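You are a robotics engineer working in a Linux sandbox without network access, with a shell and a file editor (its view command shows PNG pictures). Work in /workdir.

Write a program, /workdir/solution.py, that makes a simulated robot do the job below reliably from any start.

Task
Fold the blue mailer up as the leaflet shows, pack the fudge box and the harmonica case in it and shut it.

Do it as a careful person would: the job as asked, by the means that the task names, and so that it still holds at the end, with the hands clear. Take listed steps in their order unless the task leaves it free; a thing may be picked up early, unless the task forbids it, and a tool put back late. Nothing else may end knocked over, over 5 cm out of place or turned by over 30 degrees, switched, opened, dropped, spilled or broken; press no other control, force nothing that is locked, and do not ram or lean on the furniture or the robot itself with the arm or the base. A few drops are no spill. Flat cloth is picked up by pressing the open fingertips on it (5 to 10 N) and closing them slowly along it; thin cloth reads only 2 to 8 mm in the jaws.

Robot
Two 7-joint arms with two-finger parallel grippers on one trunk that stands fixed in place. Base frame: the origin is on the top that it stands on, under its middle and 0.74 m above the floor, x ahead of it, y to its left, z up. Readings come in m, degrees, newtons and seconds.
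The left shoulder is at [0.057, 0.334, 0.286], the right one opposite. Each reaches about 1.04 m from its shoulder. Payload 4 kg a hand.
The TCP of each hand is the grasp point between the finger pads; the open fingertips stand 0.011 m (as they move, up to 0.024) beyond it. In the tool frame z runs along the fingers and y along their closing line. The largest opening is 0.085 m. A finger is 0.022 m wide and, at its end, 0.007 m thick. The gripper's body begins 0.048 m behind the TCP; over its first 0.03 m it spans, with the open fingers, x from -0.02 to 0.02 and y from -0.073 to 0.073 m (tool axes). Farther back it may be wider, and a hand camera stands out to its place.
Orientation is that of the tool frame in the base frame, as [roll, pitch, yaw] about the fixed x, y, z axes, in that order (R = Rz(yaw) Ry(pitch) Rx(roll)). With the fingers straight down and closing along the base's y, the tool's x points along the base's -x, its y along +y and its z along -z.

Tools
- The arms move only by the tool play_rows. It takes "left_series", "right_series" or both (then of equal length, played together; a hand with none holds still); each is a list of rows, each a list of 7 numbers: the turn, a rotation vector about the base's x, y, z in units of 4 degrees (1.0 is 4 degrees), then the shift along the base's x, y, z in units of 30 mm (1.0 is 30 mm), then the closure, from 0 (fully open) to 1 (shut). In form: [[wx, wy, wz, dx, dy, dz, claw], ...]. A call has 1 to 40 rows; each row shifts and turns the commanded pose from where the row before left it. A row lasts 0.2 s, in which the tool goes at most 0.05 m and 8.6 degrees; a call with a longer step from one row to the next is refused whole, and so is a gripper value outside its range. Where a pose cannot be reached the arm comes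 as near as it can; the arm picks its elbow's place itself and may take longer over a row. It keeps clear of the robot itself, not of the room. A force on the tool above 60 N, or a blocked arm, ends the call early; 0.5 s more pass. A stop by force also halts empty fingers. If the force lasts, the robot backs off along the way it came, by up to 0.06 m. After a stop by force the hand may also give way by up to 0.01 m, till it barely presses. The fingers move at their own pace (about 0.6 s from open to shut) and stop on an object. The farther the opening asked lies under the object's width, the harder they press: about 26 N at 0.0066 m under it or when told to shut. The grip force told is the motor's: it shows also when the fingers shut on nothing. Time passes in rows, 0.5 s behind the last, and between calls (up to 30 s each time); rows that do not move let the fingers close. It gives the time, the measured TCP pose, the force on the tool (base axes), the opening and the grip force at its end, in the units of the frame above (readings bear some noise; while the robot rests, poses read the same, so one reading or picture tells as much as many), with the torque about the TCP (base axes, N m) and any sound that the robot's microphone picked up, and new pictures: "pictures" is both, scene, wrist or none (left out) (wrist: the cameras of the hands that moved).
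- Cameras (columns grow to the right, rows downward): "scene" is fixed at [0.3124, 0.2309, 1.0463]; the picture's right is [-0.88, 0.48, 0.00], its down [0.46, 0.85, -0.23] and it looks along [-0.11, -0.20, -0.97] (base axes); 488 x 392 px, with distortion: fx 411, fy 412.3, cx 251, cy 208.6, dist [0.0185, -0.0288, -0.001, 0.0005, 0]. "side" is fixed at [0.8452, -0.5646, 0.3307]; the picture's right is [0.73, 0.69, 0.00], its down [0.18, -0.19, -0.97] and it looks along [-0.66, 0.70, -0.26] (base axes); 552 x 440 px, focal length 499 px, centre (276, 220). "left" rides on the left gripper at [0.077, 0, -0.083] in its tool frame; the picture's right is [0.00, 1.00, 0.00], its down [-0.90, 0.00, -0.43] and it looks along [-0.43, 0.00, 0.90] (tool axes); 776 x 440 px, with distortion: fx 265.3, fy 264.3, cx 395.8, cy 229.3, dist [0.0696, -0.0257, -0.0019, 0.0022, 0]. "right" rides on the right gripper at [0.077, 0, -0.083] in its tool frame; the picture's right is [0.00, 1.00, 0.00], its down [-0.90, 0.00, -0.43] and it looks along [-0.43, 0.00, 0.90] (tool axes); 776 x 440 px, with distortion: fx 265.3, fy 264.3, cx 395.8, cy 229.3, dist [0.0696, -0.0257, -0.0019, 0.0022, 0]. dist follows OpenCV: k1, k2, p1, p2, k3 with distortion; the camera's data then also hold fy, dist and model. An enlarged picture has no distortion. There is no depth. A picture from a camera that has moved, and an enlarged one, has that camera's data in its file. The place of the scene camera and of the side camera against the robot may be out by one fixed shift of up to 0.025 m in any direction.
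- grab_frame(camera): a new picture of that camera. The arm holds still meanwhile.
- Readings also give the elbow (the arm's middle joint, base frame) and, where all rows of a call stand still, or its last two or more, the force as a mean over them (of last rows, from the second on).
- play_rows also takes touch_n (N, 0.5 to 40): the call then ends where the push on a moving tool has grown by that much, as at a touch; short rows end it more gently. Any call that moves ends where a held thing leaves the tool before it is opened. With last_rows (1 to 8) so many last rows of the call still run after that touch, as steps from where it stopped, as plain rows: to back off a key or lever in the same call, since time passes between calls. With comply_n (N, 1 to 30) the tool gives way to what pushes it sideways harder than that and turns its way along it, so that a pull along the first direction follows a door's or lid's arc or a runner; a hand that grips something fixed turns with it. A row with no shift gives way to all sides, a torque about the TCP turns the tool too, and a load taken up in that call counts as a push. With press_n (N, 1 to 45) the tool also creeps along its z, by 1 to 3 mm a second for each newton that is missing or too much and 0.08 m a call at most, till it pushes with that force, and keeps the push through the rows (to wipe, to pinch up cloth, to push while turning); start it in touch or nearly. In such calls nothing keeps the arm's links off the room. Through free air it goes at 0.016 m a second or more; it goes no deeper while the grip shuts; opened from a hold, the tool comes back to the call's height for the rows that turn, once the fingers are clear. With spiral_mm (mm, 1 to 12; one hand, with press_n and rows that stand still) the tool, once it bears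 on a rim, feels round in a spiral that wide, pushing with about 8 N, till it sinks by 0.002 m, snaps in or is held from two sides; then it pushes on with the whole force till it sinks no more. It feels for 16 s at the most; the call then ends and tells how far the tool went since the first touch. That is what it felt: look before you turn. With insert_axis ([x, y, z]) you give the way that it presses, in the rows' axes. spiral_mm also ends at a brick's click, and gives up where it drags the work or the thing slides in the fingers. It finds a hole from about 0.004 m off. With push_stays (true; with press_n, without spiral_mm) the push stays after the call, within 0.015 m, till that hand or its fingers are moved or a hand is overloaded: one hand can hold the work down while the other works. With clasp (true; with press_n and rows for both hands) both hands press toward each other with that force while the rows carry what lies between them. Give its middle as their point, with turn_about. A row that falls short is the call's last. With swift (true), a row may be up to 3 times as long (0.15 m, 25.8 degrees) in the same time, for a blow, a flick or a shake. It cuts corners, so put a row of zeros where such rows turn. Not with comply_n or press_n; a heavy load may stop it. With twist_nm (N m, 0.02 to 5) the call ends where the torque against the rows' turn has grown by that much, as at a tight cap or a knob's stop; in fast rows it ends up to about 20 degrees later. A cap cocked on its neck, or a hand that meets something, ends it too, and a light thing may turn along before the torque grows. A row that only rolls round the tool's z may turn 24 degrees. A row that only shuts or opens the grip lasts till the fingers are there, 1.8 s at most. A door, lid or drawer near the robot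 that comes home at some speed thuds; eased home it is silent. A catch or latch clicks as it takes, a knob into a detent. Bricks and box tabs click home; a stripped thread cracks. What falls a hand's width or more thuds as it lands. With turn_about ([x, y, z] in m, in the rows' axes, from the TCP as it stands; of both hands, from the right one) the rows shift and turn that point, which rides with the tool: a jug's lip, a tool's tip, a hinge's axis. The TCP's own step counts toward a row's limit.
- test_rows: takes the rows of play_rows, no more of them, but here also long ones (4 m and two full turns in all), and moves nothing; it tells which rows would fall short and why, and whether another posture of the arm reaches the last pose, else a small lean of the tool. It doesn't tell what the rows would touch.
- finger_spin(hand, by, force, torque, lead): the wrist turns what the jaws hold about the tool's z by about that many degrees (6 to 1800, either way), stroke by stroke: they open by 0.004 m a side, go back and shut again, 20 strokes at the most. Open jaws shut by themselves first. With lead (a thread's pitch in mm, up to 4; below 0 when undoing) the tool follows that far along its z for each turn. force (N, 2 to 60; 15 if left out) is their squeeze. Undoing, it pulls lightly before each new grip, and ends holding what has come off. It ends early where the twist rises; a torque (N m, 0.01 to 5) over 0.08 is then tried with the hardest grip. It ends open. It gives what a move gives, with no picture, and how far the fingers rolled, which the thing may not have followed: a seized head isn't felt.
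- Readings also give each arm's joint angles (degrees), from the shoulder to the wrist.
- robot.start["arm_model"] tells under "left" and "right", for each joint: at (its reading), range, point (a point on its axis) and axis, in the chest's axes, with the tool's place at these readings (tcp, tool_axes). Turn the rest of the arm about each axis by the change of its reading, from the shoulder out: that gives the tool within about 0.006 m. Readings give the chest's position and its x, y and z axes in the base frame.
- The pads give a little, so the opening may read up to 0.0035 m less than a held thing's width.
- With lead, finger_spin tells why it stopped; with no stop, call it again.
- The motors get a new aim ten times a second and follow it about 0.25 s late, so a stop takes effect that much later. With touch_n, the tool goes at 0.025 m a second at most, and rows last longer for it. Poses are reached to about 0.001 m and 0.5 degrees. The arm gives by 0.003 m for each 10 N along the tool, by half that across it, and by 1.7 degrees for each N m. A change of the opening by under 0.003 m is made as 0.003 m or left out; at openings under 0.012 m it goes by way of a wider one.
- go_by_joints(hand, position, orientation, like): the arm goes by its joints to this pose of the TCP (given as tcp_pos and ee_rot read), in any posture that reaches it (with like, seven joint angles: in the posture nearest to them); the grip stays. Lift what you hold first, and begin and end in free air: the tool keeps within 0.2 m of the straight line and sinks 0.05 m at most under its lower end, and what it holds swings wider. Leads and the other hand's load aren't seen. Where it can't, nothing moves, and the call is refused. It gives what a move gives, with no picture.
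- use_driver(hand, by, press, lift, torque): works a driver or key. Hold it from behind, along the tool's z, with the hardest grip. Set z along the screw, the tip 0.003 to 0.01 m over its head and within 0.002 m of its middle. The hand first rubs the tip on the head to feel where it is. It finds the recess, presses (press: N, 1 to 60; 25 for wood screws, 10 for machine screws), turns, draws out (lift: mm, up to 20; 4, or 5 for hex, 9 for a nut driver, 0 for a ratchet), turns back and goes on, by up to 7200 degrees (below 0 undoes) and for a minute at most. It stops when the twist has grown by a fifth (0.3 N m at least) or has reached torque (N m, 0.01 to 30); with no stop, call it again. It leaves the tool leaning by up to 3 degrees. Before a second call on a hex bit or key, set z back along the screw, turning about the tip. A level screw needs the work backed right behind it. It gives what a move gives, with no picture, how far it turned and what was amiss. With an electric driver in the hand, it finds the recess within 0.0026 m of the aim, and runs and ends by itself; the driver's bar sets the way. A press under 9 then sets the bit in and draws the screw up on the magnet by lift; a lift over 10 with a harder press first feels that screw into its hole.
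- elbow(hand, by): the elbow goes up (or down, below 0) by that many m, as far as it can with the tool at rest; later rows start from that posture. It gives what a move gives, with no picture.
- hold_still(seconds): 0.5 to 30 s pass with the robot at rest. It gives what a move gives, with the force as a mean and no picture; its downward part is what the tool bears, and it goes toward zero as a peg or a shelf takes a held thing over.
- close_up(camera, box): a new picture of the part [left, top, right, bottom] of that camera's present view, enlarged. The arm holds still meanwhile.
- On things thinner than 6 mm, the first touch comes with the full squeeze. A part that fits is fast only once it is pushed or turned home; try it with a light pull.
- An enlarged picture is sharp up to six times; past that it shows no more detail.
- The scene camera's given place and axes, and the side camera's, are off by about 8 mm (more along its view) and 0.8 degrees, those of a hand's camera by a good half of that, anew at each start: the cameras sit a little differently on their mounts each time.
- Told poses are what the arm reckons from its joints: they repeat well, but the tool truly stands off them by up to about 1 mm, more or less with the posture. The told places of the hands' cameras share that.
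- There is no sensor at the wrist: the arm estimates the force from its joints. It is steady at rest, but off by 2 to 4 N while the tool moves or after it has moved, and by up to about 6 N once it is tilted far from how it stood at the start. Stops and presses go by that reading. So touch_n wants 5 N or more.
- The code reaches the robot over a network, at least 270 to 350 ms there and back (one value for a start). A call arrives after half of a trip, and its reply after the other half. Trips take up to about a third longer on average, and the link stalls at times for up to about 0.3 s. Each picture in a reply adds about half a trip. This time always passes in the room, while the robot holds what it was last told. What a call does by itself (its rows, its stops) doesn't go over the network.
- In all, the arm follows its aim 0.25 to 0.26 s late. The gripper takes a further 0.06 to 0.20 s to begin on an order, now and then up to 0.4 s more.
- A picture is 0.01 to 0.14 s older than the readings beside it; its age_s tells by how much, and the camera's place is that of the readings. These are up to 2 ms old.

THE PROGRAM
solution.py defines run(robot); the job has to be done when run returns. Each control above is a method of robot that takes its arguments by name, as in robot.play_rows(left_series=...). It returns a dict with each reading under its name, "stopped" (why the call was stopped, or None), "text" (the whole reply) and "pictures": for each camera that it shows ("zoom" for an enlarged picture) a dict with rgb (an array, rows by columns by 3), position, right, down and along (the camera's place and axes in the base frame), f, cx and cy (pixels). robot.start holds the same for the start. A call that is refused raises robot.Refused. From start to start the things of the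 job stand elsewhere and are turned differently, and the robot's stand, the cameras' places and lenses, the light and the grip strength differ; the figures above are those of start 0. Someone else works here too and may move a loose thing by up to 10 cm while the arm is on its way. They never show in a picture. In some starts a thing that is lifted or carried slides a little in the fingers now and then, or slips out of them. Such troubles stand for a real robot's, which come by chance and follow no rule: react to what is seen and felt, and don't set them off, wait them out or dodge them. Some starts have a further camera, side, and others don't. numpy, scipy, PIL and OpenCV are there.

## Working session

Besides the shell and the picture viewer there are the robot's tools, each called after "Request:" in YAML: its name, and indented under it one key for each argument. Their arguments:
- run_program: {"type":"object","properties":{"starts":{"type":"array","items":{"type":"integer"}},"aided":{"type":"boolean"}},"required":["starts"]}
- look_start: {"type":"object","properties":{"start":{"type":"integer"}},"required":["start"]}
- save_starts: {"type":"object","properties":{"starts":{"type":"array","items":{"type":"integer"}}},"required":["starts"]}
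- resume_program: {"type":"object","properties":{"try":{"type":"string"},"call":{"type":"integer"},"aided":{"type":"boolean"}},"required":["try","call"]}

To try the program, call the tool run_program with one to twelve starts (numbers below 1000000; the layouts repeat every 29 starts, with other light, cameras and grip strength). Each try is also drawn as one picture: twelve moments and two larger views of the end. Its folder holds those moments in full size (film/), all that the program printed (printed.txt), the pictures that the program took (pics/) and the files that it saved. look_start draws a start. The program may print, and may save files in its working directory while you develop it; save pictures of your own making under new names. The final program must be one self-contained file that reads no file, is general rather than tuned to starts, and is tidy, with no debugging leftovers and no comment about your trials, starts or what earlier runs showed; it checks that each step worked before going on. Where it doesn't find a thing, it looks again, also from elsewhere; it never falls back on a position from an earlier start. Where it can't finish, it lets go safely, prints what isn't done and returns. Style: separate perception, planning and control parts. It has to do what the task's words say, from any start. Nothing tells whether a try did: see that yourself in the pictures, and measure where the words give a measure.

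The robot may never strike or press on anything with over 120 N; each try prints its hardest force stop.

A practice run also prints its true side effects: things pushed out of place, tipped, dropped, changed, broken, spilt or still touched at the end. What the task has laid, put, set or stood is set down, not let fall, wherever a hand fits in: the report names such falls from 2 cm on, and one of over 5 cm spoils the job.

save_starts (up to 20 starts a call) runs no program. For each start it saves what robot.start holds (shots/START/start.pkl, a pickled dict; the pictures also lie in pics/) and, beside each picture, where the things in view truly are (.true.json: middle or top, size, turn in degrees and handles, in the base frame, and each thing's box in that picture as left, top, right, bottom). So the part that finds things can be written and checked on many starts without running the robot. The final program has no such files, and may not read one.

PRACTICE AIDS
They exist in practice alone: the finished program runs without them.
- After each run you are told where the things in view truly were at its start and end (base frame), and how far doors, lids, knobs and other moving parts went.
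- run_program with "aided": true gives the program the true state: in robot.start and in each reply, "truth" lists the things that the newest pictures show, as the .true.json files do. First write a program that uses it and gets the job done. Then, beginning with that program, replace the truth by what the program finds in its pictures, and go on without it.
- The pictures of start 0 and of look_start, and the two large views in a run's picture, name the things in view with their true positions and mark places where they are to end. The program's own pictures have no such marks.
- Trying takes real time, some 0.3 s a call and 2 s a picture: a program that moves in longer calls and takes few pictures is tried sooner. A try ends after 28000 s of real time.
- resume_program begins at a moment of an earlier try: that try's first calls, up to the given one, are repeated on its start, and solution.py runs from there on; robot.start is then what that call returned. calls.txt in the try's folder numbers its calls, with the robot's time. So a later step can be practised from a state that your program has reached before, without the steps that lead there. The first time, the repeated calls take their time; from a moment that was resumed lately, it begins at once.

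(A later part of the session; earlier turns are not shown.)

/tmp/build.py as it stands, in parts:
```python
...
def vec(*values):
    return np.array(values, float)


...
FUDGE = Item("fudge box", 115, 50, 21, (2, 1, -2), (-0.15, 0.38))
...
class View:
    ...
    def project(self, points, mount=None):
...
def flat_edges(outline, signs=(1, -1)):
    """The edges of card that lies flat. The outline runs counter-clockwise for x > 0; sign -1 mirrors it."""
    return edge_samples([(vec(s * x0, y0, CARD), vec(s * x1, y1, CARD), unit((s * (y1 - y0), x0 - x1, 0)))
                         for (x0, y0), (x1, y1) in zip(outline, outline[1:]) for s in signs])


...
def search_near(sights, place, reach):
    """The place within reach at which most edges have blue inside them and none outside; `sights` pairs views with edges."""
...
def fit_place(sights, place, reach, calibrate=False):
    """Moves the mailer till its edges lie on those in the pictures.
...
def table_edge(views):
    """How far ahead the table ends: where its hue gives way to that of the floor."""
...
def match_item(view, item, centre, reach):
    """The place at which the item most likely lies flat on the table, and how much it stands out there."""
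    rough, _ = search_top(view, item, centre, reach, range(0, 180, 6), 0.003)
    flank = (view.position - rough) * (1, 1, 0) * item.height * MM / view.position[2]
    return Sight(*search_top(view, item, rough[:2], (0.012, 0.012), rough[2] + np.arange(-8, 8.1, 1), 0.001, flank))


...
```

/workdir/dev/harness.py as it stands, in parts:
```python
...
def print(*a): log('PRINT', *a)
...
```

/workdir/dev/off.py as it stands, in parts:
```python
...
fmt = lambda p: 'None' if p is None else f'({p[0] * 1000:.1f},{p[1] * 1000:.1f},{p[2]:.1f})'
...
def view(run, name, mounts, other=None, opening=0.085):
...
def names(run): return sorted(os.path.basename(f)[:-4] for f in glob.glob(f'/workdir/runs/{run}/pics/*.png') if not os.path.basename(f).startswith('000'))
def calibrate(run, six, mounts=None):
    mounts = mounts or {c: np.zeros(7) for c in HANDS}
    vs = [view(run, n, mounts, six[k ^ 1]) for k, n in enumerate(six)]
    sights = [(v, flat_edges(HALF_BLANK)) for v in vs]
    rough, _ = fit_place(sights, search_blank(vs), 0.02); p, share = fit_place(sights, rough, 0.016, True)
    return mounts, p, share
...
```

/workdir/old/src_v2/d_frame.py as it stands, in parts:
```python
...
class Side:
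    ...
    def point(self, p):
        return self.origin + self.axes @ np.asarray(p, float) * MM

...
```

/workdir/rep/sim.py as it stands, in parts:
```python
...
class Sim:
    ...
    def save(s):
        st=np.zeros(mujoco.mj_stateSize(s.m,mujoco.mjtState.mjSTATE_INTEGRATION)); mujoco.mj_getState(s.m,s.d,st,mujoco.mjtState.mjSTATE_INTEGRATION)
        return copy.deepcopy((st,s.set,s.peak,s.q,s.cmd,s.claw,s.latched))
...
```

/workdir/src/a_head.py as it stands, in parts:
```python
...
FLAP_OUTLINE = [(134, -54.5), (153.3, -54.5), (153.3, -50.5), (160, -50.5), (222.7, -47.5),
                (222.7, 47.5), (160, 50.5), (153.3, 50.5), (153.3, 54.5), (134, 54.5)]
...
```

View /workdir/v/a.png

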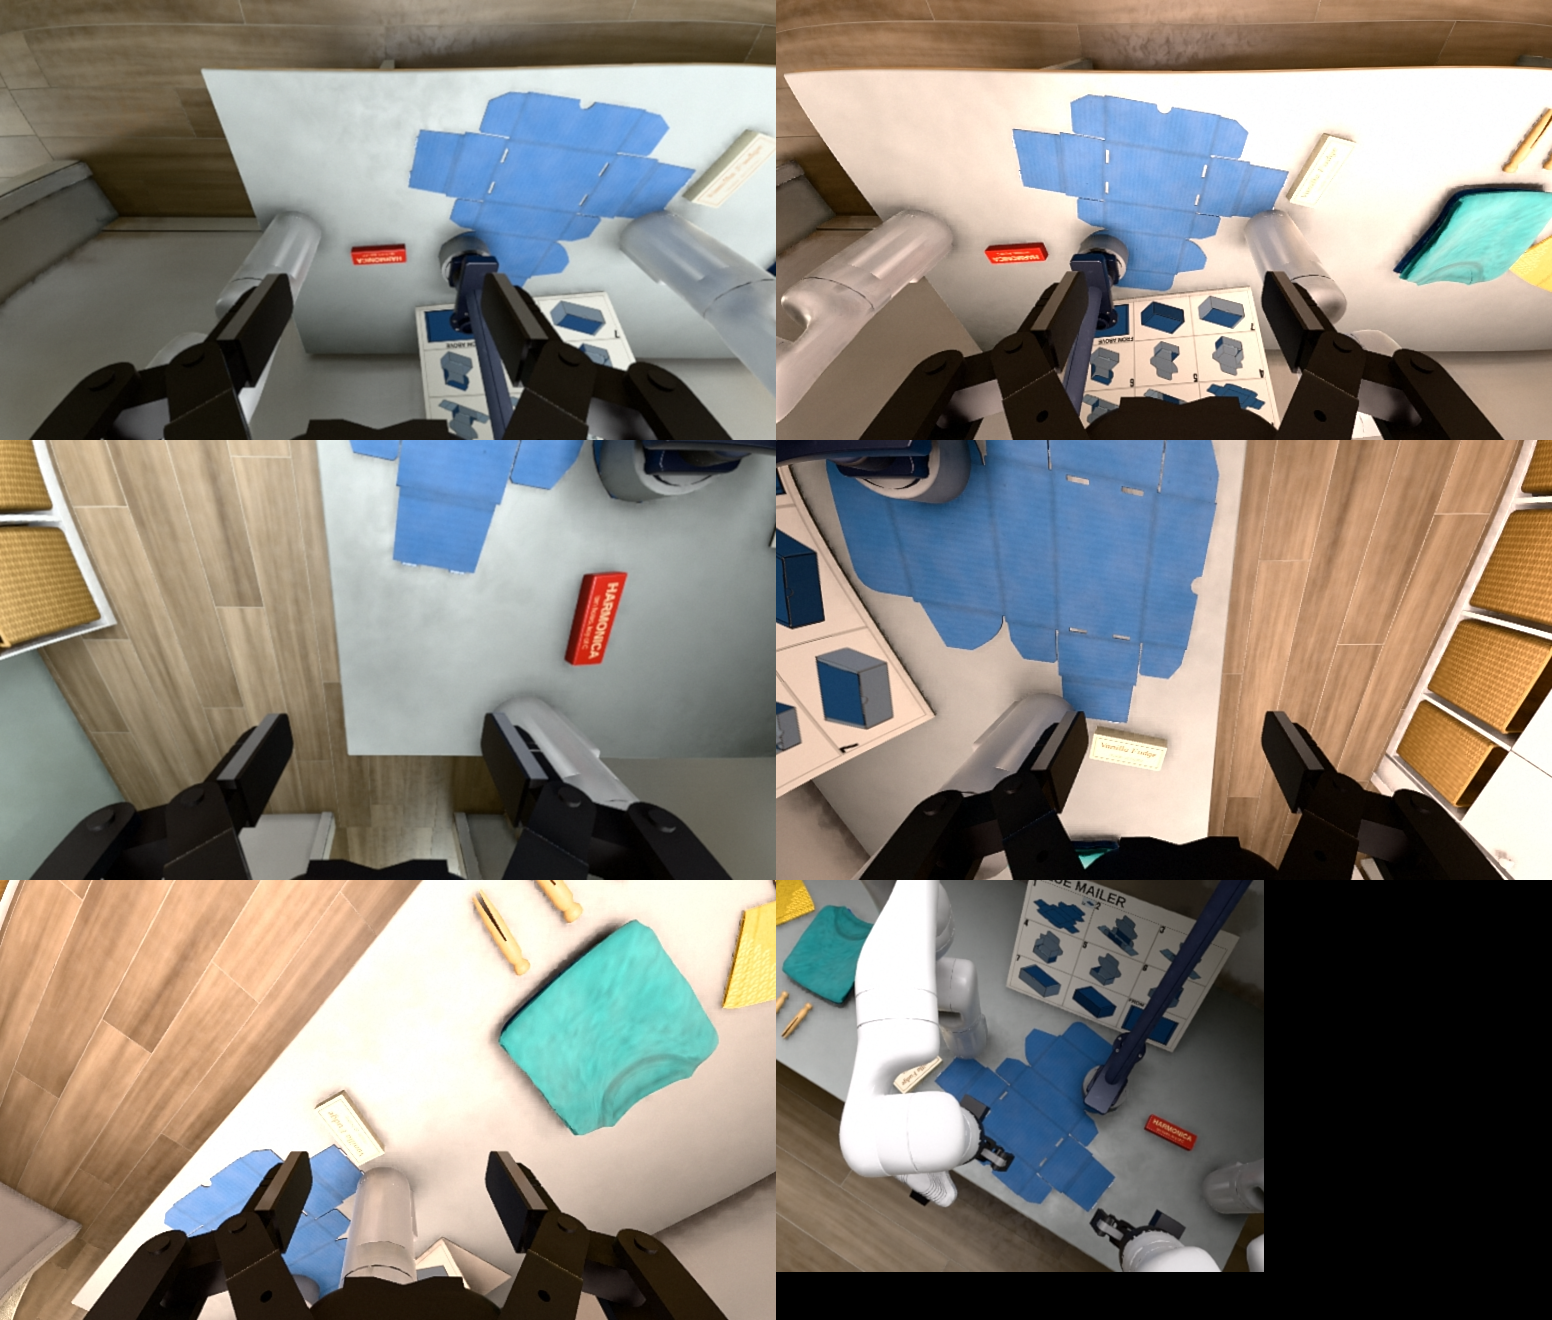

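View /workdir/v/b.png

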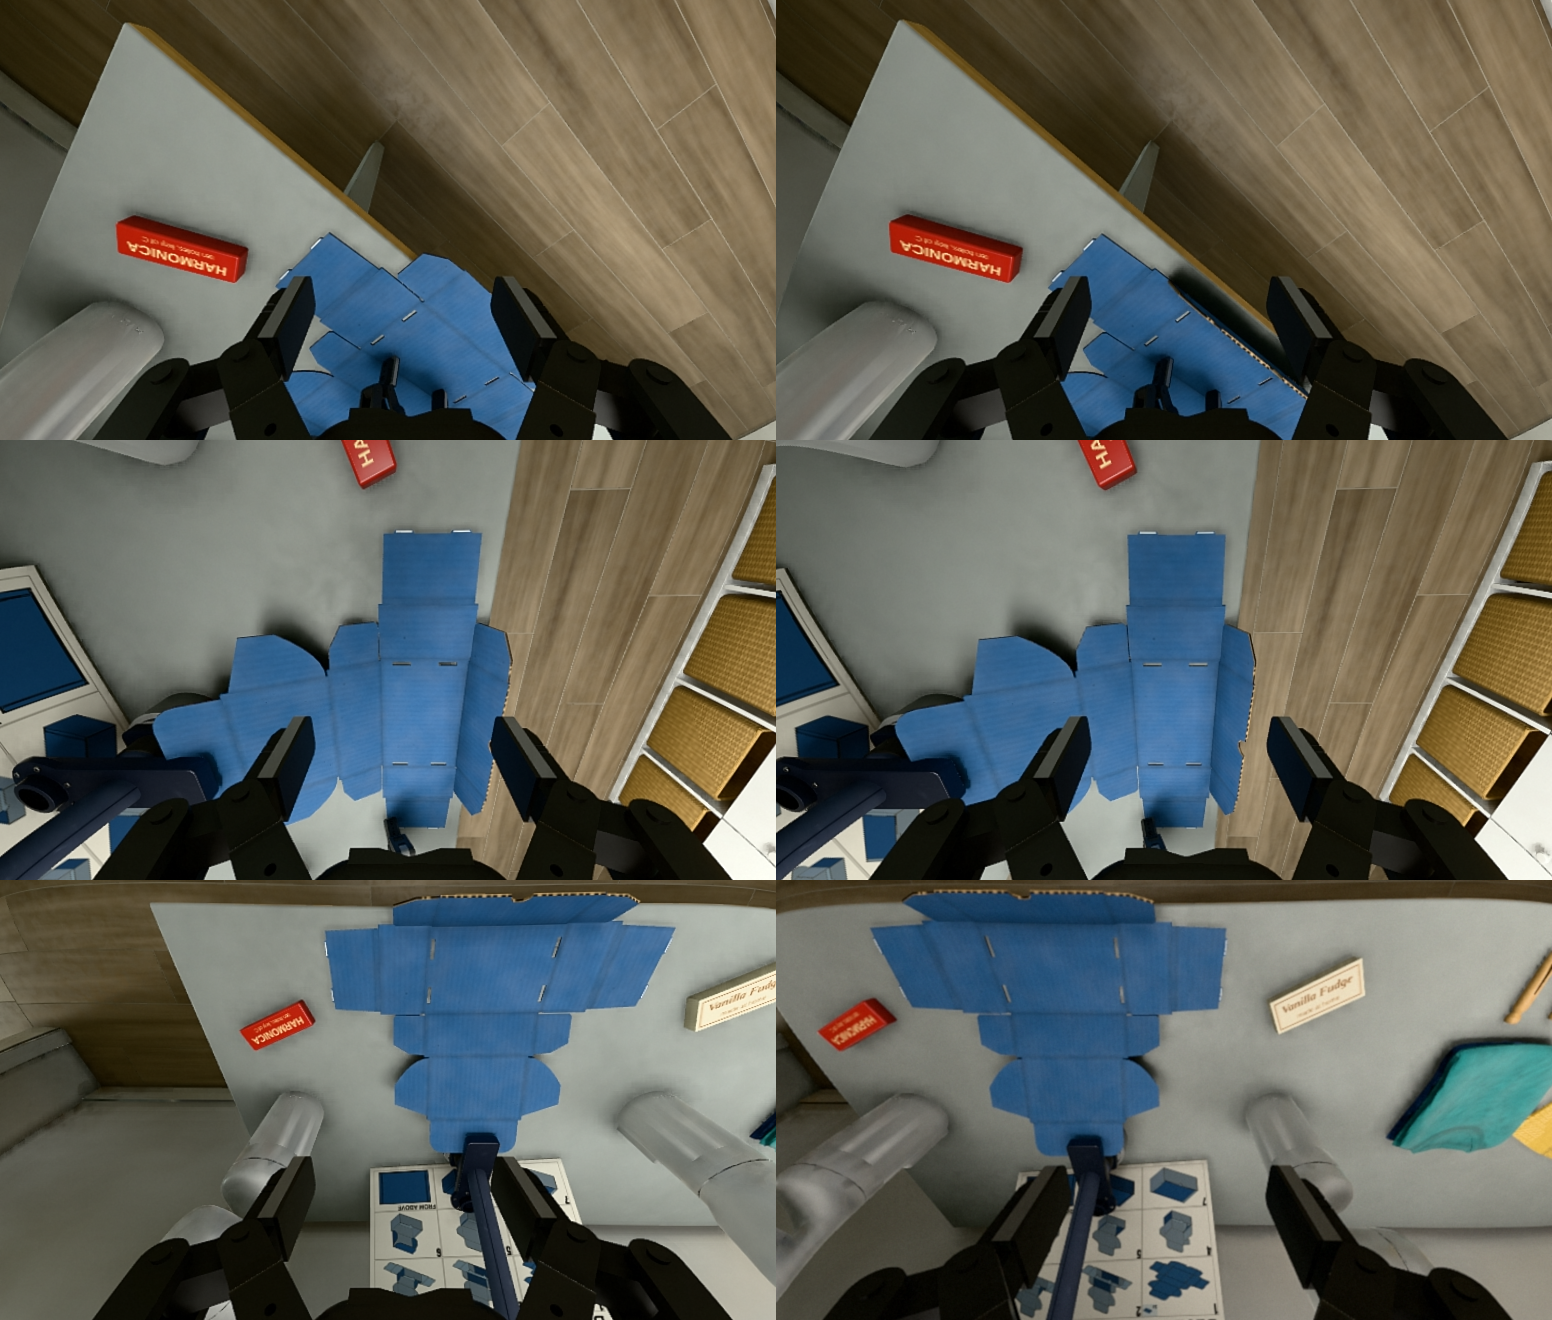

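```bash
cd /workdir && cat src/a_head.py | sed -n 1,200p | grep -n "STAND\|Item\|FUDGE\|HARMONICA\|HALF_BLANK\|BOX" ; grep -n "def work_place" -A28 src/c_planning.py; grep -n "def survey_pose" -A16 src/c_planning.py; grep -n "def aside" -A8 src/c_planning.py; grep -n "def swing_base" -A60 src/c_planning.py
```

```text
94:Item = namedtuple("Item", "name length width height colour hue")
95:FUDGE = Item("fudge box", 115, 50, 21, (2, 1, -2), (-0.15, 0.38))
96:HARMONICA = Item("harmonica case", 110, 36, 21, (1, -1, 0), (0.38, 5))
97:ITEMS = (FUDGE, HARMONICA)
110:HALF_BLANK = FRONT_OUTLINE + FLAP_OUTLINE + BACK_OUTLINE
111:BLANK = np.array([(x, y, CARD) for x, y in HALF_BLANK] + [(-x, y, CARD) for x, y in HALF_BLANK[::-1]])
112:BOX = vec((-88.5, -55.4, 0), (88.5, 55.4, 66.5))    # opposite corners of the folded box
139:STAND = np.vstack([rod(SHOULDER[hand] * (1, 1, 0), SHOULDER[hand], 0.048) for hand in HANDS]
109:def work_place(edge):
110-    """Between the arms and well before the post, with most of the base on the table."""
111-    return vec(min(0.27, edge - 0.02), 0.01, 90)
112-
113-
114-def rim_margin(place, edge):
115-    """How far the rim of the front wall lies inside the table's edge, where the finger lifts it."""
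116-    return edge - on_table(place, (40, FRONT_OUTLINE[0][1], 0))[0]
117-
118-
119-def opening_place(edge):
120-    """Where the front wall is lifted: with its rim well on the table or clear beyond it."""
121-    place = work_place(edge)
122-    margin = rim_margin(place, edge)
123-    return place + vec(margin - (min(margin, -0.028) if margin < 0.005 else max(margin, 0.038)), 0, 0)
124-
125-
126-def is_ready(place, edge):
127-    return is_near(place, opening_place(edge), 0.025, 10) and not -0.015 < rim_margin(place, edge) < 0.025
128-
129-
130-def swinging_place(edge):
131-    """Where the back wall is creased: only that wall has to lie on the table."""
132-    return work_place(edge + 0.055)
133-
134-
135-def drawn_out(edge):
136-    """Where the lid is out from under the post: farther forward or, if the table ends too soon for that, beside it."""
137-    return vec(0.34, 0.01, 90) if edge > 0.3 else vec(edge + 0.04, 0.135, 90)
71:def survey_pose(hand, number=0):
72-    """High over the table: 0, 1 and 2 look at its middle in different ways, 3 at its far end on this side."""
73-    side = Side(vec(0.27, 0, 90), hand)
74-    return (side.at((140, 0, 340), forward=10, opening=85), side.at((160, 20, 240), IN, opening=85), over_flap(side),
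75-            side.at((520, 50, 260), compass(-45), opening=85))[number]
76-
77-
78-def aside(hand):
79-    return Side(vec(0.27, 0, 90), hand).at((650, 0, 300), compass(-45), opening=85)
80-
81-
82-def out_in_front(hand):
83-    """Where an arm has room to change its posture."""
84-    return Side(vec(0.27, 0, 90), hand).at((200, -110, 330), forward=10, opening=85)
85-
86-
87-def waiting(side):
78:def aside(hand):
79-    return Side(vec(0.27, 0, 90), hand).at((650, 0, 300), compass(-45), opening=85)
80-
81-
82-def out_in_front(hand):
83-    """Where an arm has room to change its posture."""
84-    return Side(vec(0.27, 0, 90), hand).at((200, -110, 330), forward=10, opening=85)
85-
86-
301:def swing_base(side):
302-    """The lid lies under the post, so the back wall is creased by swinging the base up against it."""
303-    up = [front_grip(side, lean=5, tilt=10, speed=80)] + [front_grip(side, tilt=tilt, speed=80) for tilt in (20, 30, 45, 60, 75, 86)]
304-    return up + [front_grip(side, tilt=99, speed=40, pause=4.4)] + [front_grip(side, tilt=tilt, speed=80) for tilt in (85, 70, 55)]
305-
306-
307-def free_lid(side, out):
308-    """Draws the blank out to where the lid can spring up, and lays it back."""
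309-    far, before = (Side(place, side.hand) for place in (out, vec(out[0], *side.place[1:])))
310-    return ([front_grip(far, tilt=tilt, speed=100) for tilt in (55, 40, 25, 12, 5)]
311-            + [front_grip(before, tilt=5, speed=80), front_grip(side, tilt=6, speed=80), front_grip(side, lean=10, speed=50)])
312-
313-
314-def leave_front(side):
315-    return [front_grip(side, 0, 30), front_grip(side, 50, 40, speed=60, pause=0.2), front_grip(side, 50, 40, 100)]
316-
317-
318-def bend_back(side):
319-    """The shut fingers get behind the lid, leaning away from the post, follow it down to the back wall and bend that far over."""
320-    def at(angle, radius=None, dz=0, **pace):
321-        y, z = (226 * cos(angle), 226 * sin(angle) - 22) if radius is None else (radius * cos(angle), radius * sin(angle))
322-        lean = np.clip((90 - angle) / 45, 0, 1)
323-        return side.at((50 + 6 * lean, 66 + y, z + dz), compass(-45), 5 * lean, 11 * lean, **pace)
324-
325-    way = [at(angle, speed=80) for angle in (60, 75, 90)]
326-    way += [at(angle, radius, speed=80) for angle, radius in ((105, 204), (120, 200), (132, 190), (133, 120), (132, 60))]
327-    return ([side.at((60, -40, 230), compass(-45), forward=10), at(50, dz=70), at(35, dz=85), at(35, pause=0.6), at(45, speed=80)]
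328-            + way + [at(140, 58, speed=40), at(147, 56, speed=30, pause=4.4)]
329-            + [pose.shifted(speed=0.1) for pose in way[:1:-1]] + [at(70), at(70, dz=70), side.at((80, -60, 270), compass(-45), forward=10)])
330-
331-
332-# ---- ears and side walls
333-def bend_front_ear(side):
334-    def at(fold, z=9, radius=39, **pace):
335-        p = (85 + radius * cos(fold) + 11 * sin(fold), -56 + radius * sin(fold) - 11 * cos(fold), z)
336-        return side.at(p, compass(90 + max(fold, 10)), (24 if fold < 90 else 16) * cos(fold), 18 * sin(max(fold, 0)), **pace)
337-
338-    return ([side.at((140, -100, 100), IN, forward=20), at(-60, 85, 55), at(-60, 9, 55), at(-30)]
339-            + [at(fold, speed=60) for fold in (0, 20, 45, 70, 95, 120, 135)] + [at(148, speed=40, pause=3.8)]
340-            + [at(fold, speed=80) for fold in (135, 120, 95, 65)] + [at(65, 110, pause=0.4)])
341-
342-
343-def bend_back_ear(side):
344-    def at(p, lean, **pace):
345-        return side.at(p, compass(-45), 0.75 * lean, 0.6 * lean, **pace)
346-
347-    def ear(fold, lean, z, **pace):
348-        return at((85 + 39 * cos(fold) + 11 * sin(fold), 59 - 39 * sin(fold) + 11 * cos(fold), z), lean, **pace)
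349-
350-    way = ((0, 42, 28), (20, 40, 28), (45, 35, 28), (70, 30, 31), (95, 22, 31), (115, 20, 28), (130, 18, 17))
351-    back = ((130, 18, 16), (115, 20, 28), (95, 22, 32), (70, 25, 32))
352-    return ([at((150, -20, 110), 25), at((165, 40, 60), 38), at((158, 100, 28), 42), at((118, 100, 28), 42, speed=60, pause=0.6)]
353-            + [ear(*stop, speed=60) for stop in way] + [ear(148, 15, 10, speed=40, pause=3.8)]
354-            + [ear(*stop, speed=80) for stop in back] + [at((130, 10, 35), 25), at((140, 0, 100), 15)])
355-
356-
357-def raise_side_wall(side):
358-    """Lifts the inner wall by its rim, pinches it and pulls the outer wall upright with it."""
359-    def at(x, z, opening=55, finger=OUT, forward=10, outward=0, **pace):
360-        return side.at((x, -3, z), FRONT, forward, outward, opening, finger, **pace)
361-
```

```bash
cd /workdir && cat > /tmp/t450.py <<'E'
import sys; sys.path.insert(0,'/workdir/dev')
from off import *
run='099_start450'
N=names(run)
mounts,p,share=calibrate(run,N[:6]); print(fmt(p),share)
vs=[view(run,n,mounts) for n in N[:12]]
edge=table_edge(vs[4:6]); print(edge)
table = ((edge - 0.05) / 2, 0), ((edge + 0.05) / 2, 0.56)
T=vec(0.181,-0.385,-15)
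for n,v in zip(N,vs):
    s=match_item(v,FUDGE,*table); s2=match_item(v,FUDGE,T[:2],(0.004,0.004))
    raw=np.asarray(v.picture['rgb'],np.float32)
    def at(p):
        uv=v.project(np.array([p]))[0].astype(int)
        return (raw[uv[1]-2:uv[1]+3,uv[0]-2:uv[0]+3].mean((0,1)), v.rgb[uv[1],uv[0]]) if 2<=uv[0]<770 and 2<=uv[1]<436 else None
    print(n,fmt(s.place),round(s.contrast,3),fmt(s2.place),round(s2.contrast,3),at(vec(0.181,-0.375,0.022)),at(vec(0.181,-0.45,0)))
E
python3 /tmp/t450.py
```

```text
(167.6,-112.1,81.2) 0.9360568383658969
0.32481104553939677
006_left (332.1,-21.7,114.0) -0.031 (159.9,-401.6,-8.0) -1.0 None None
007_right (324.5,-57.4,99.0) 0.017 (159.9,-401.6,-8.0) -1.0 None None
010_left (182.1,-386.7,166.0) 0.135 (181.5,-387.1,166.0) 0.135 (array([244.24, 236.8 , 219.6 ], dtype=float32), array([260.622, 245.469, 232.972], dtype=float32)) (array([235.68, 243.24, 238.56], dtype=float32), array([247.906, 246.712, 245.934], dtype=float32))
011_right (251.0,412.9,-8.0) -0.145 (159.9,-401.6,-8.0) -1.0 (array([254.2, 253.8, 236. ], dtype=float32), array([234.868, 258.404, 261.05 ], dtype=float32)) (array([254.84, 254.8 , 254.48], dtype=float32), array([235.581, 259.582, 281.601], dtype=float32))
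013_left (184.8,504.8,84.0) 0.026 (159.9,-401.6,-8.0) -1.0 None None
014_right (324.0,-49.9,77.0) 0.024 (159.9,-401.6,-8.0) -1.0 (array([251.72, 244.56, 207.44], dtype=float32), array([235.394, 255.977, 234.423], dtype=float32)) (array([249.32, 224.44, 205.24], dtype=float32), array([230.655, 228.678, 226.827], dtype=float32))
018_left (181.8,-387.7,166.0) 0.131 (181.5,-387.1,166.0) 0.132 (array([232.88, 226.6 , 210.2 ], dtype=float32), array([247.754, 233.753, 221.684], dtype=float32)) (array([223.84, 231.8 , 228.04], dtype=float32), array([236.261, 236.201, 235.694], dtype=float32))
019_right (251.0,412.9,-8.0) -0.147 (159.9,-401.6,-8.0) -1.0 (array([252.96, 251.04, 227.8 ], dtype=float32), array([234.056, 256.22 , 251.944], dtype=float32)) (array([254.68, 254.56, 249.72], dtype=float32), array([234.96 , 258.997, 276.111], dtype=float32))
023_left (137.4,433.0,0.0) -0.009 (159.9,-401.6,-8.0) -1.0 None None
024_right (143.6,-404.5,78.0) 0.064 (166.1,-380.2,6.0) 0.014 (array([254.44, 253.96, 239.12], dtype=float32), array([259.184, 258.77 , 261.75 ], dtype=float32)) (array([254.72, 254.72, 251.72], dtype=float32), array([259.077, 259.475, 272.366], dtype=float32))
028_left (184.7,506.8,84.0) 0.026 (159.9,-401.6,-8.0) -1.0 None None
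029_right (324.0,-49.9,77.0) 0.024 (159.9,-401.6,-8.0) -1.0 (array([251.68, 244.12, 207.28], dtype=float32), array([235.267, 255.807, 235.357], dtype=float32)) (array([248.6 , 223.68, 204.76], dtype=float32), array([230.443, 228.558, 227.36 ], dtype=float32))
```

```bash
cd /workdir && cat > /tmp/t449.py <<'E'
import sys; sys.path.insert(0,'/workdir/dev')
from off import *
run='099_start449'
N=names(run)
mounts,p,share=calibrate(run,N[:6]); print(fmt(p),share)
vs=[view(run,n,mounts) for n in N[4:6]]
print('edge',table_edge(vs))
for n in ('041_left','047_left','053_left','069_left','076_left','094_left'):
    v=view(run,n,mounts); s=[(v,flat_edges(FLAP_OUTLINE,[1] if n>'05' else (1,-1)))]
    r=search_near(s,vec(0.29,0.01,90),0.05); q,sh=fit_place(s,r,0.006); print(n,fmt(q),round(sh,2))
E
python3 /tmp/t449.py; sed -n 98,142p src/a_head.py; grep -n "def front_grip" -A22 src/c_planning.py; grep -n "def hold_flap\b" -A12 src/c_planning.py;  ls runs/099_start449/film; ls dev
```

```text
(260.1,-40.8,74.9) 0.9658914728682171
edge 0.37471089451907036
041_left (287.3,10.5,88.7) 1.0
047_left (288.1,10.5,89.1) 0.93
053_left (286.3,11.8,89.5) 0.9
069_left (301.8,10.6,89.8) 0.98
076_left (302.0,10.7,89.8) 0.92
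094_left (301.9,12.6,90.0) 0.9


def half_sizes(item):
    return vec(item.length, item.width, item.height) * MM / 2


CARD = 3.0
FRONT_OUTLINE = [(11, -118.5), (85, -118.5), (85, -116), (110, -114), (134, -101), (134, -62), (129, -57)]
FLAP_OUTLINE = [(134, -54.5), (153.3, -54.5), (153.3, -50.5), (160, -50.5), (222.7, -47.5),
                (222.7, 47.5), (160, 50.5), (153.3, 50.5), (153.3, 54.5), (134, 54.5)]
BACK_OUTLINE = [(129, 57), (134, 62), (134, 101), (110, 114), (85, 116), (86, 123), (100, 131), (114, 141), (124, 153),
                (132, 167), (132, 197), (77, 215), (77, 222.5), (71, 222.5), (71, 262), (66, 274), (54, 280), (0, 280)]
HALF_BLANK = FRONT_OUTLINE + FLAP_OUTLINE + BACK_OUTLINE
BLANK = np.array([(x, y, CARD) for x, y in HALF_BLANK] + [(-x, y, CARD) for x, y in HALF_BLANK[::-1]])
BOX = vec((-88.5, -55.4, 0), (88.5, 55.4, 66.5))    # opposite corners of the folded box
LID_HINGE, LID_DEPTH = vec(55.5, 67), 103


# ================================================================================================ the robot
HANDS = ("left", "right")
OTHER = {"left": "right", "right": "left"}
SIGN = {"left": 1, "right": -1}
SHOULDER = {"left": vec(0.057, 0.334, 0.286), "right": vec(0.057, -0.334, 0.286)}
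UPPER_ARM, FOREARM = 0.421, 0.314
LEAST_SPAN, MOST_SPAN = 0.252, 0.715    # from shoulder to wrist
MAX_OPENING = 0.085
STIFFNESS = 3200.0      # N/m along the tool


def tip_reach(opening):
    """How far the fingertips stand beyond the TCP at this opening."""
    return -0.033 + np.sqrt(0.0575 ** 2 - (opening / 2 - 0.0055) ** 2)


def rod(start, end, radius):
    """A rod as a row of balls (x, y, z, radius)."""
    count = int(np.linalg.norm(np.subtract(end, start)) / radius * 1.5) + 2
    return np.column_stack([np.linspace(start, end, count), np.full(count, radius)])


# The arms' columns, and the post of the scene camera between them.
STAND = np.vstack([rod(SHOULDER[hand] * (1, 1, 0), SHOULDER[hand], 0.048) for hand in HANDS]
                  + [rod((0, 0, 0.03), (0, 0, 0.05), 0.05), rod((0, 0, 0.05), (-0.13, 0, 0.7), 0.028)])


284:def front_grip(side, opening=0, lean=0, up=38, tilt=0, **pace):
285-    """Pinches the front wall `up` mm above its foot, while the base is tilted about the back wall's crease."""
286-    p = (45, 54 - 108 * cos(tilt) - up * sin(lean), 108 * sin(tilt) + up * cos(lean) + 1.5)
287-    return side.at(p, OUT, forward=lean, opening=opening, **pace)
288-
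289-
290-def pinch_front(side):
291-    return [front_grip(side, 45, 25, 100), front_grip(side, 45, 25, speed=80), front_grip(side, 20, 25, speed=60),
292-            front_grip(side, 0, 25, speed=50, pause=0.6), front_grip(side, 0, 8)]
293-
294-
295-def hold_back_wall(side):
296-    stance = dict(camera=BACK, forward=-10)
297-    return Hold([side.at((65, 108, 40), **stance)] + press(side, (65, 108), force=30, high=0.03, **stance),
298-                [side.at((65, 108, 30), **stance), side.at((85, 108, 150), BACK), side.at((200, 0, 180), IN, forward=15)])
299-
300-
301-def swing_base(side):
302-    """The lid lies under the post, so the back wall is creased by swinging the base up against it."""
303-    up = [front_grip(side, lean=5, tilt=10, speed=80)] + [front_grip(side, tilt=tilt, speed=80) for tilt in (20, 30, 45, 60, 75, 86)]
304-    return up + [front_grip(side, tilt=99, speed=40, pause=4.4)] + [front_grip(side, tilt=tilt, speed=80) for tilt in (85, 70, 55)]
305-
306-
191:def hold_flap(side):
192-    return press_hold(side, (202, 15), forward=15)
193-
194-
195-def hold_flap_root(side):
196-    """Toward the back, so that the mailer cannot tip where its front stands over the table's edge."""
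197-    return press_hold(side, (100, 28), high=0.1, forward=15, opening=60)
198-
199-
200-def hold_between_ears(side):
201-    """Like hold_flap_root, but it leaves the front wall room to be bent far over."""
202-    stance = dict(forward=6, opening=60)
203-    way = [side.at(p, **stance) for p in ((140, -10, 130), (95, 0, 100), (95, 0, 30), (95, 24, 20))]
00_0s.png
01_27s.png
02_67s.png
03_82s.png
04_102s.png
05_129s.png
06_163s.png
07_198s.png
08_243s.png
09_276s.png
10_329s.png
11_369s.png
b1.py
b2.py
b3.py
b4.py
b5.py
boxres.py
c1.py
c2.py
cal.py
cal2.py
cal3.py
col.py
devlib.py
e1.py
e10.py
e11.py
e2.py
e3.py
e4.py
e5.py
e6.py
e7.py
e8.py
e9.py
ears.py
ends.py
f318.py
harness.py
j438.sh
l21.py
leans.py
lib0.py
m2.py
margins.py
mkseat.sh
off.py
plan.py
plan2.py
plan3.py
plan4.py
plan5.py
plan6.py
pt.py
reg.py
retry.py
retry2.py
retry3.py
rollA.py
s1.py
s2.py
s2_v1.py
seat.py
slip.sh
t1.py
t2.py
tmp.py
tops.py
trace.py
vis0.py
vw.py
x.py
x1.py
x2.py
x_brace.py
x_brace2.py
x_brace3.py
x_brace4.py
x_brace5.py
x_escape.py
x_joint.py
x_range.py
x_room.py
x_shut.py
x_slide.py
x_slip.py
x_state.py
```

```bash
cd /workdir && python3 - <<'E'
from PIL import Image
import glob
fs=sorted(glob.glob('runs/099_start449/film/*'))
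print(fs)
a=Image.open('runs/099_start449/pics/000_side.png').convert('RGB')
b=Image.open('runs/099_start449/pics/069_left.png').convert('RGB').crop((0,160,390,440)).resize((780,560),Image.LANCZOS)
M=Image.new('RGB',(552+780,560)); M.paste(a,(0,0)); M.paste(b,(552,0)); M.save('v/a.png')
E
```

```text
['runs/099_start449/film/00_0s.png', 'runs/099_start449/film/01_27s.png', 'runs/099_start449/film/02_67s.png', 'runs/099_start449/film/03_82s.png', 'runs/099_start449/film/04_102s.png', 'runs/099_start449/film/05_129s.png', 'runs/099_start449/film/06_163s.png', 'runs/099_start449/film/07_198s.png', 'runs/099_start449/film/08_243s.png', 'runs/099_start449/film/09_276s.png', 'runs/099_start449/film/10_329s.png', 'runs/099_start449/film/11_369s.png']
```

View /workdir/v/a.png

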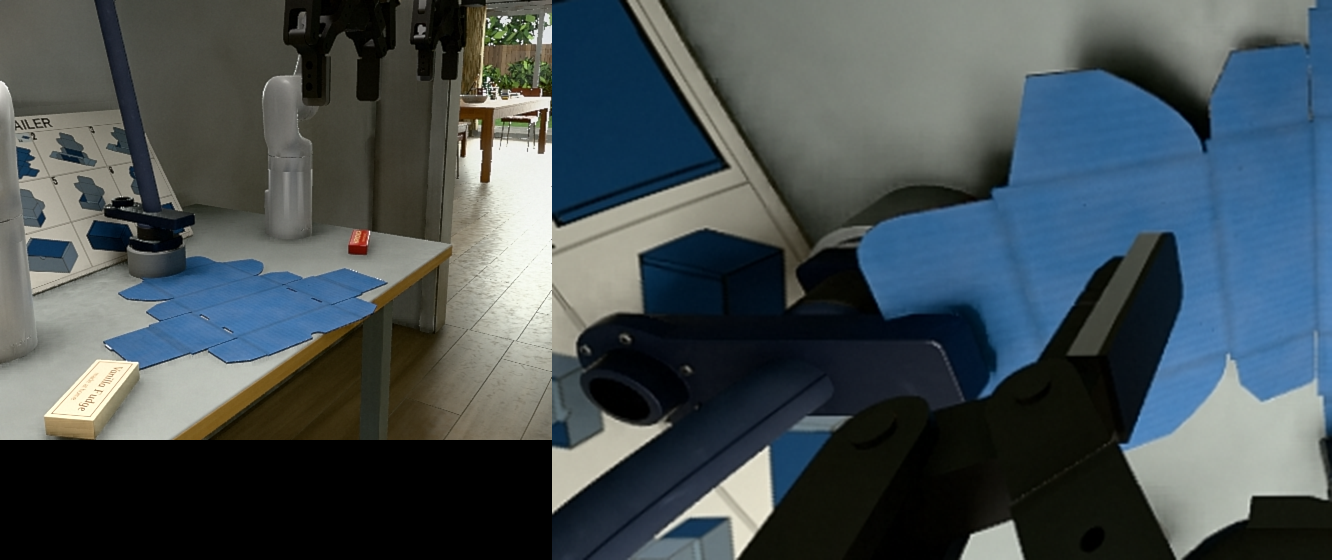

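```bash
cd /workdir && python3 - <<'E'
from PIL import Image, ImageDraw
def crop(f,box,s):
    im=Image.open(f).convert('RGB').crop(box); im=im.point(lambda v:min(255,int(255*(v/255)**0.6))); im=im.resize((im.width*s,im.height*s),Image.LANCZOS)
    d=ImageDraw.Draw(im)
    for x in range((box[0]//20+1)*20,box[2],20): d.line([((x-box[0])*s,0),((x-box[0])*s,8)],fill='yellow'); d.text(((x-box[0])*s+2,8),str(x),fill='yellow')
    for y in range((box[1]//20+1)*20,box[3],20): d.line([(0,(y-box[1])*s),(8,(y-box[1])*s)],fill='yellow'); d.text((10,(y-box[1])*s),str(y),fill='yellow')
    return im
P='runs/099_start449/pics/'
ims=[crop(P+'069_left.png',(140,290,260,390),4),crop(P+'085_left.png',(420,220,540,320),4),crop(P+'086_right.png',(260,220,380,320),4)]
M=Image.new('RGB',(1440,400+300))
for k,i in enumerate(ims): M.paste(i,(480*k,0))
import glob
fs=[f for f in sorted(glob.glob('runs/099_start*/pics/000_side.png'))][:5]
for k,f in enumerate(fs):
    im=Image.open(f).convert('RGB').resize((288,230)); ImageDraw.Draw(im).text((3,3),f[5:18],fill='yellow'); M.paste(im,(288*k,410))
M.save('v/a.png')
E
```

```text
(no output)
```

View /workdir/v/a.png

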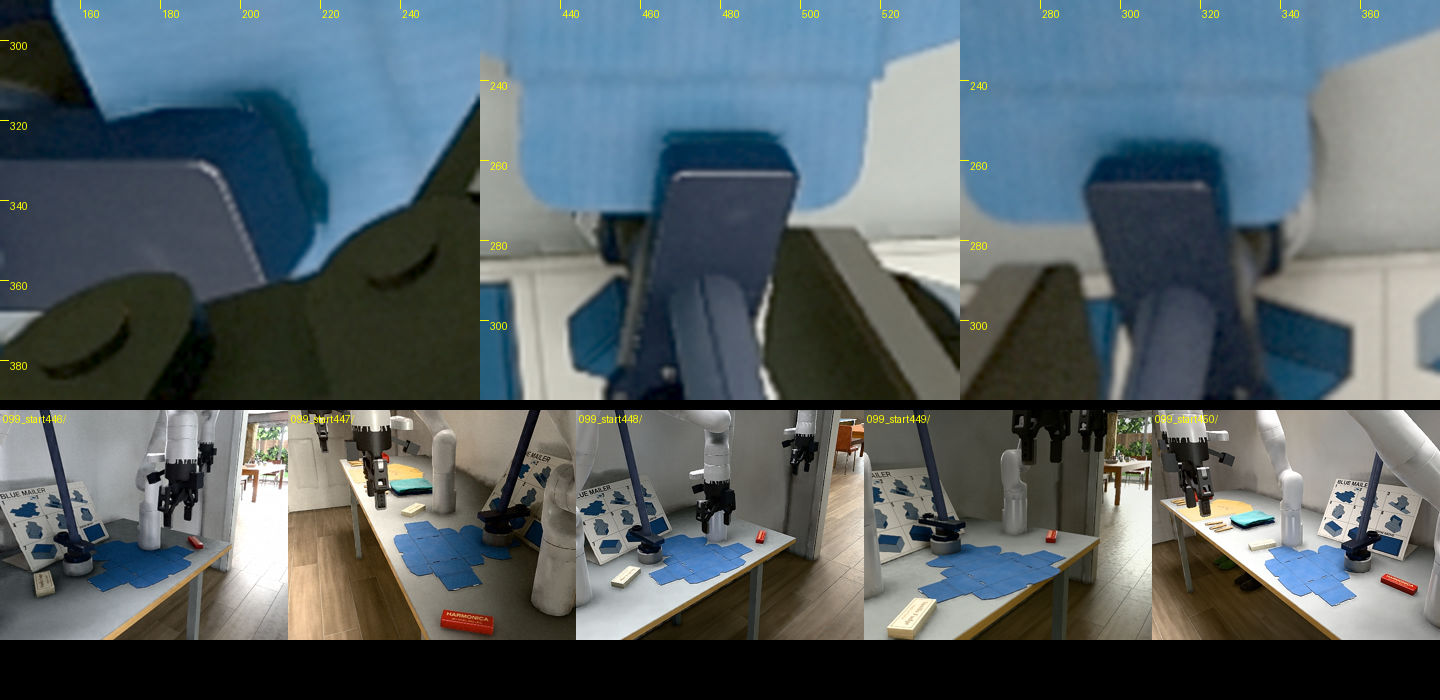

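```bash
cd /workdir && cat > /tmp/t449b.py <<'E'
import sys; sys.path.insert(0,'/workdir/dev')
from off import *
run='099_start449'
N=names(run)
mounts,p,share=calibrate(run,N[:6])
L,R,F=view(run,'085_left',mounts),view(run,'086_right',mounts),view(run,'069_left',mounts)
def tri(obs):
    r=least_squares(lambda p:np.concatenate([v.project(p[None])[0]-uv for v,uv in obs]),vec(0.06,0,0.09)); print(r.x,np.abs(r.fun).max())
tri([(L,(483,263)),(R,(306.5,265.5))])
tri([(L,(480,254.5)),(R,(310,257.5))])
tri([(L,(467.5,264)),(R,(291.5,266)),(F,(193,332))])
tri([(L,(429,240)),(R,(262,242.5))])
E
python3 /tmp/t449b.py; grep -n "def hold_flap\b" -B16 -A3 src/c_planning.py | head -40; cat dev/harness.py | head -70; cat exp.sh; cat dev/j438.sh
```

```text
[0.07  0.    0.104] 0.40804974947178607
[0.07  0.    0.085] 0.014033125613281072
[0.071 0.024 0.107] 1.5113234006382754
[0.083 0.084 0.06 ] 0.24735109191666993
175-# ---- holding the mailer
176-def press(side, spot, force=35, high=0.12, **stance):
177-    """Comes down on the card and bears on it."""
178-    pose = side.at((*spot, CARD), **stance)
179-    return [pose.at_height(high), pose.at_height(0.012, pause=0.2), pose.at_height(0.002 - force / STIFFNESS, speed=0.04, pause=0.2)]
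180-
181-
182-def press_hold(side, spot, **stance):
183-    path = press(side, spot, **stance)
184-    return Hold(path, [path[0], waiting(side)])
185-
186-
187-def hold_base(side):
188-    return press_hold(side, (0, 38), force=32, camera=BACK, forward=-12, opening=85)
189-
190-
191:def hold_flap(side):
192-    return press_hold(side, (202, 15), forward=15)
193-
194-


# ---- development harness
import builtins, pickle, time as _time
P = globals().get('P', {}); STATE = globals().get('STATE')
np.set_printoptions(precision=3, suppress=True, linewidth=200)
def log(*a):
    with open('log.txt', 'a') as f: builtins.print(*a, file=f)
def print(*a): log('PRINT', *a)
ab = lambda n: ''.join(w[0] for w in n.split()).upper() if ' ' in n else n
class Tap:
    """Wraps the robot: counts calls, keeps the truth and the odd texts."""
    def __init__(s, robot): s.r = robot; s.start = robot.start; s.Refused = robot.Refused; s.truth = {}; s.fresh = set(); s.n = 0; s.prev = {}; s.t = 0; s.note('start', robot.start)
    def note(s, name, r):
        t = r.get('truth'); s.t = r.get('time', s.t)
        if t:
            t = t['things'] if isinstance(t, dict) else t
            s.fresh = {x['name'].replace('blue mailer ', '') for x in t}
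            for x in t:
                o = s.truth.get(x['name'].replace('blue mailer ', ''))
                if o and x['name'] in ('blue mailer', 'fudge box', 'harmonica case') and not getattr(s.job, 'carried', None) and np.linalg.norm(np.subtract(x['centre'], o['centre'])) > 0.012:
                    log(f"   #{s.n} MOVED {x['name']} {o['centre']}/{o['yaw']:.0f} -> {x['centre']}/{x['yaw']:.0f}/{x.get('tilt')}")
                s.truth[x['name'].replace('blue mailer ', '')] = x
        ex = [l for l in r.get('text', '').split('\n') if l and not l.startswith(('time:', 'left_', 'right_', 'chest ', 'left joints', 'right joints', 'stops so far', 'truth'))]
        if ex and name in ('play_rows', 'go_by_joints', 'test_rows') and not (len(ex) == 1 and 'left the tool' in ex[0] and not getattr(s.job, 'carried', None)): log(f'   #{s.n} {name}:', ' / '.join(ex)[:P.get('txt', 260)])
    def __getattr__(s, name):
        def call(**kw):
            r = getattr(s.r, name)(**kw); s.n += 1; s.note(name, r); return r
        return call
    def pose(s, name):
        m = s.truth.get(name); return None if m is None else vec(m['centre'][0], m['centre'][1], m['yaw'])
    def state(s, all=False):
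        m = s.truth.get('blue mailer')
        if not m: return ''
        A = {ab(n): s.truth[n]['now'] for n in sorted(s.fresh) if 'now' in s.truth[n]}
        ch = {k: v for k, v in A.items() if abs(v - s.prev.get(k, 0)) > 2.4 or (all and abs(v) > 1.4)}; s.prev.update(ch)
        return f"M={','.join(str(round(x * 1000)) for x in m['centre'])}/{m['yaw']:.0f}/{m.get('tilt')} " + ' '.join(f'{k}={v:.0f}' for k, v in ch.items())
fmt = lambda p: 'None' if p is None else f'({p[0] * 1000:.1f},{p[1] * 1000:.1f},{p[2]:.1f})'
def err(tap, name, p, period=360):
    t = tap.pose(name)
    if t is None or p is None or name not in tap.fresh: return ''
    d = p - t; d[2] = (d[2] + period / 2) % period - period / 2; return ' err' + fmt(d)
if P.get('emul'):
    work_place = lambda edge: vec(0.255 if edge > 0.35 else edge - 0.02, 0.01, 90)
    swinging_place = lambda edge: work_place(edge) + vec(0.015, 0, 0)
    drawn_out = lambda edge: vec(0.34, 0.01, 90) if edge > 0.35 else vec(edge + 0.04, 0.135, 90)
if P.get('goal'): work_place = lambda edge: vec(*P['goal'])
if P.get('patch'): exec(P['patch'])
_fit, _stray, _search_top, _inside = fit_place, stray_blue, match_item, share_inside
class DevJob(Job):
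    def __init__(s, robot):
        s.sim = type(robot).__name__ == 'Sim'; s.tap = tap = Tap(robot); tap.job = s; s.shots = []; s.k = 0; s.tag = ''
        if 'left_tcp_pos' not in tap.start: tap.start = tap.hold_still(seconds=0.5)
        Job.__init__(s, tap); G = globals(); view, move = s.eyes.view, s.hands.move
        def logged_move(left=(), right=(), **kw):
            try: return move(left, right, **kw)
            finally:
                H = s.hands; who = ('L' if left else '') + ('R' if right else '')
                if s.sim or P.get('moves', 1) and (min([p.p[2] for p in list(left) + list(right)]) < 0.15):
                    log(f"  #{tap.n} t={tap.t:.0f} {who}", ' '.join(h[0] + str(np.round(H.force(h)).astype(int).tolist()).replace(' ', '') + f'w{H.opening(h):.1f}' for h in HANDS), tap.state() if s.sim or P.get('live') else '')
                if s.sim:
                    r = robot; T = {k: v for k, v in r.touch.items() if P.get('pads') or 'pad' not in k}
                    if T or r.warn: log('        ', ' '.join(f'{k}={v:.0f}' for k, v in T.items()), '| !', ' '.join(f'{k}={v:.0f}' for k, v in r.warn.items()))
                    r.reset_log()
        s.hands.move = logged_move
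        if s.sim:
            class V:
                def blue_share(v, p): return 0
            s.eyes.view = lambda cam: V()
            G.update(search_near=lambda *a: tap.pose('blue mailer'), fit_place=lambda *a: (tap.pose('blue mailer') + P.get('bias', 0), 1), search_blank=lambda v: tap.pose('blue mailer'), table_edge=lambda v: robot.edge,
#!/bin/bash
# exp.sh FILE: builds solution.py with the harness and FILE's run()
cd /workdir; ./build.sh "${2:-dict()}" $3 $4; cat $1 >> solution.py; python3 -m py_compile solution.py
#!/bin/bash
cd /workdir; ./exp.sh dev/x_joint.py "dict(tries=${1:-1},txt=700,live=1,moves=0,hands=['right'],withdraw=1,edge=0.374,box=(0.27,0.009,89),items=dict(f=(0.198,-0.1617,2),h=(0.265,0.32,-4)),mounts={'left': [-0.00341, -0.00139, 0.00981, 0.00698, 0.00294, -0.00508, 0.21457], 'right': [8e-05, 0.00071, -0.01324, -0.00035, -0.00103, -0.00997, 0.3393]},first=12,last=${2:-12})"
```

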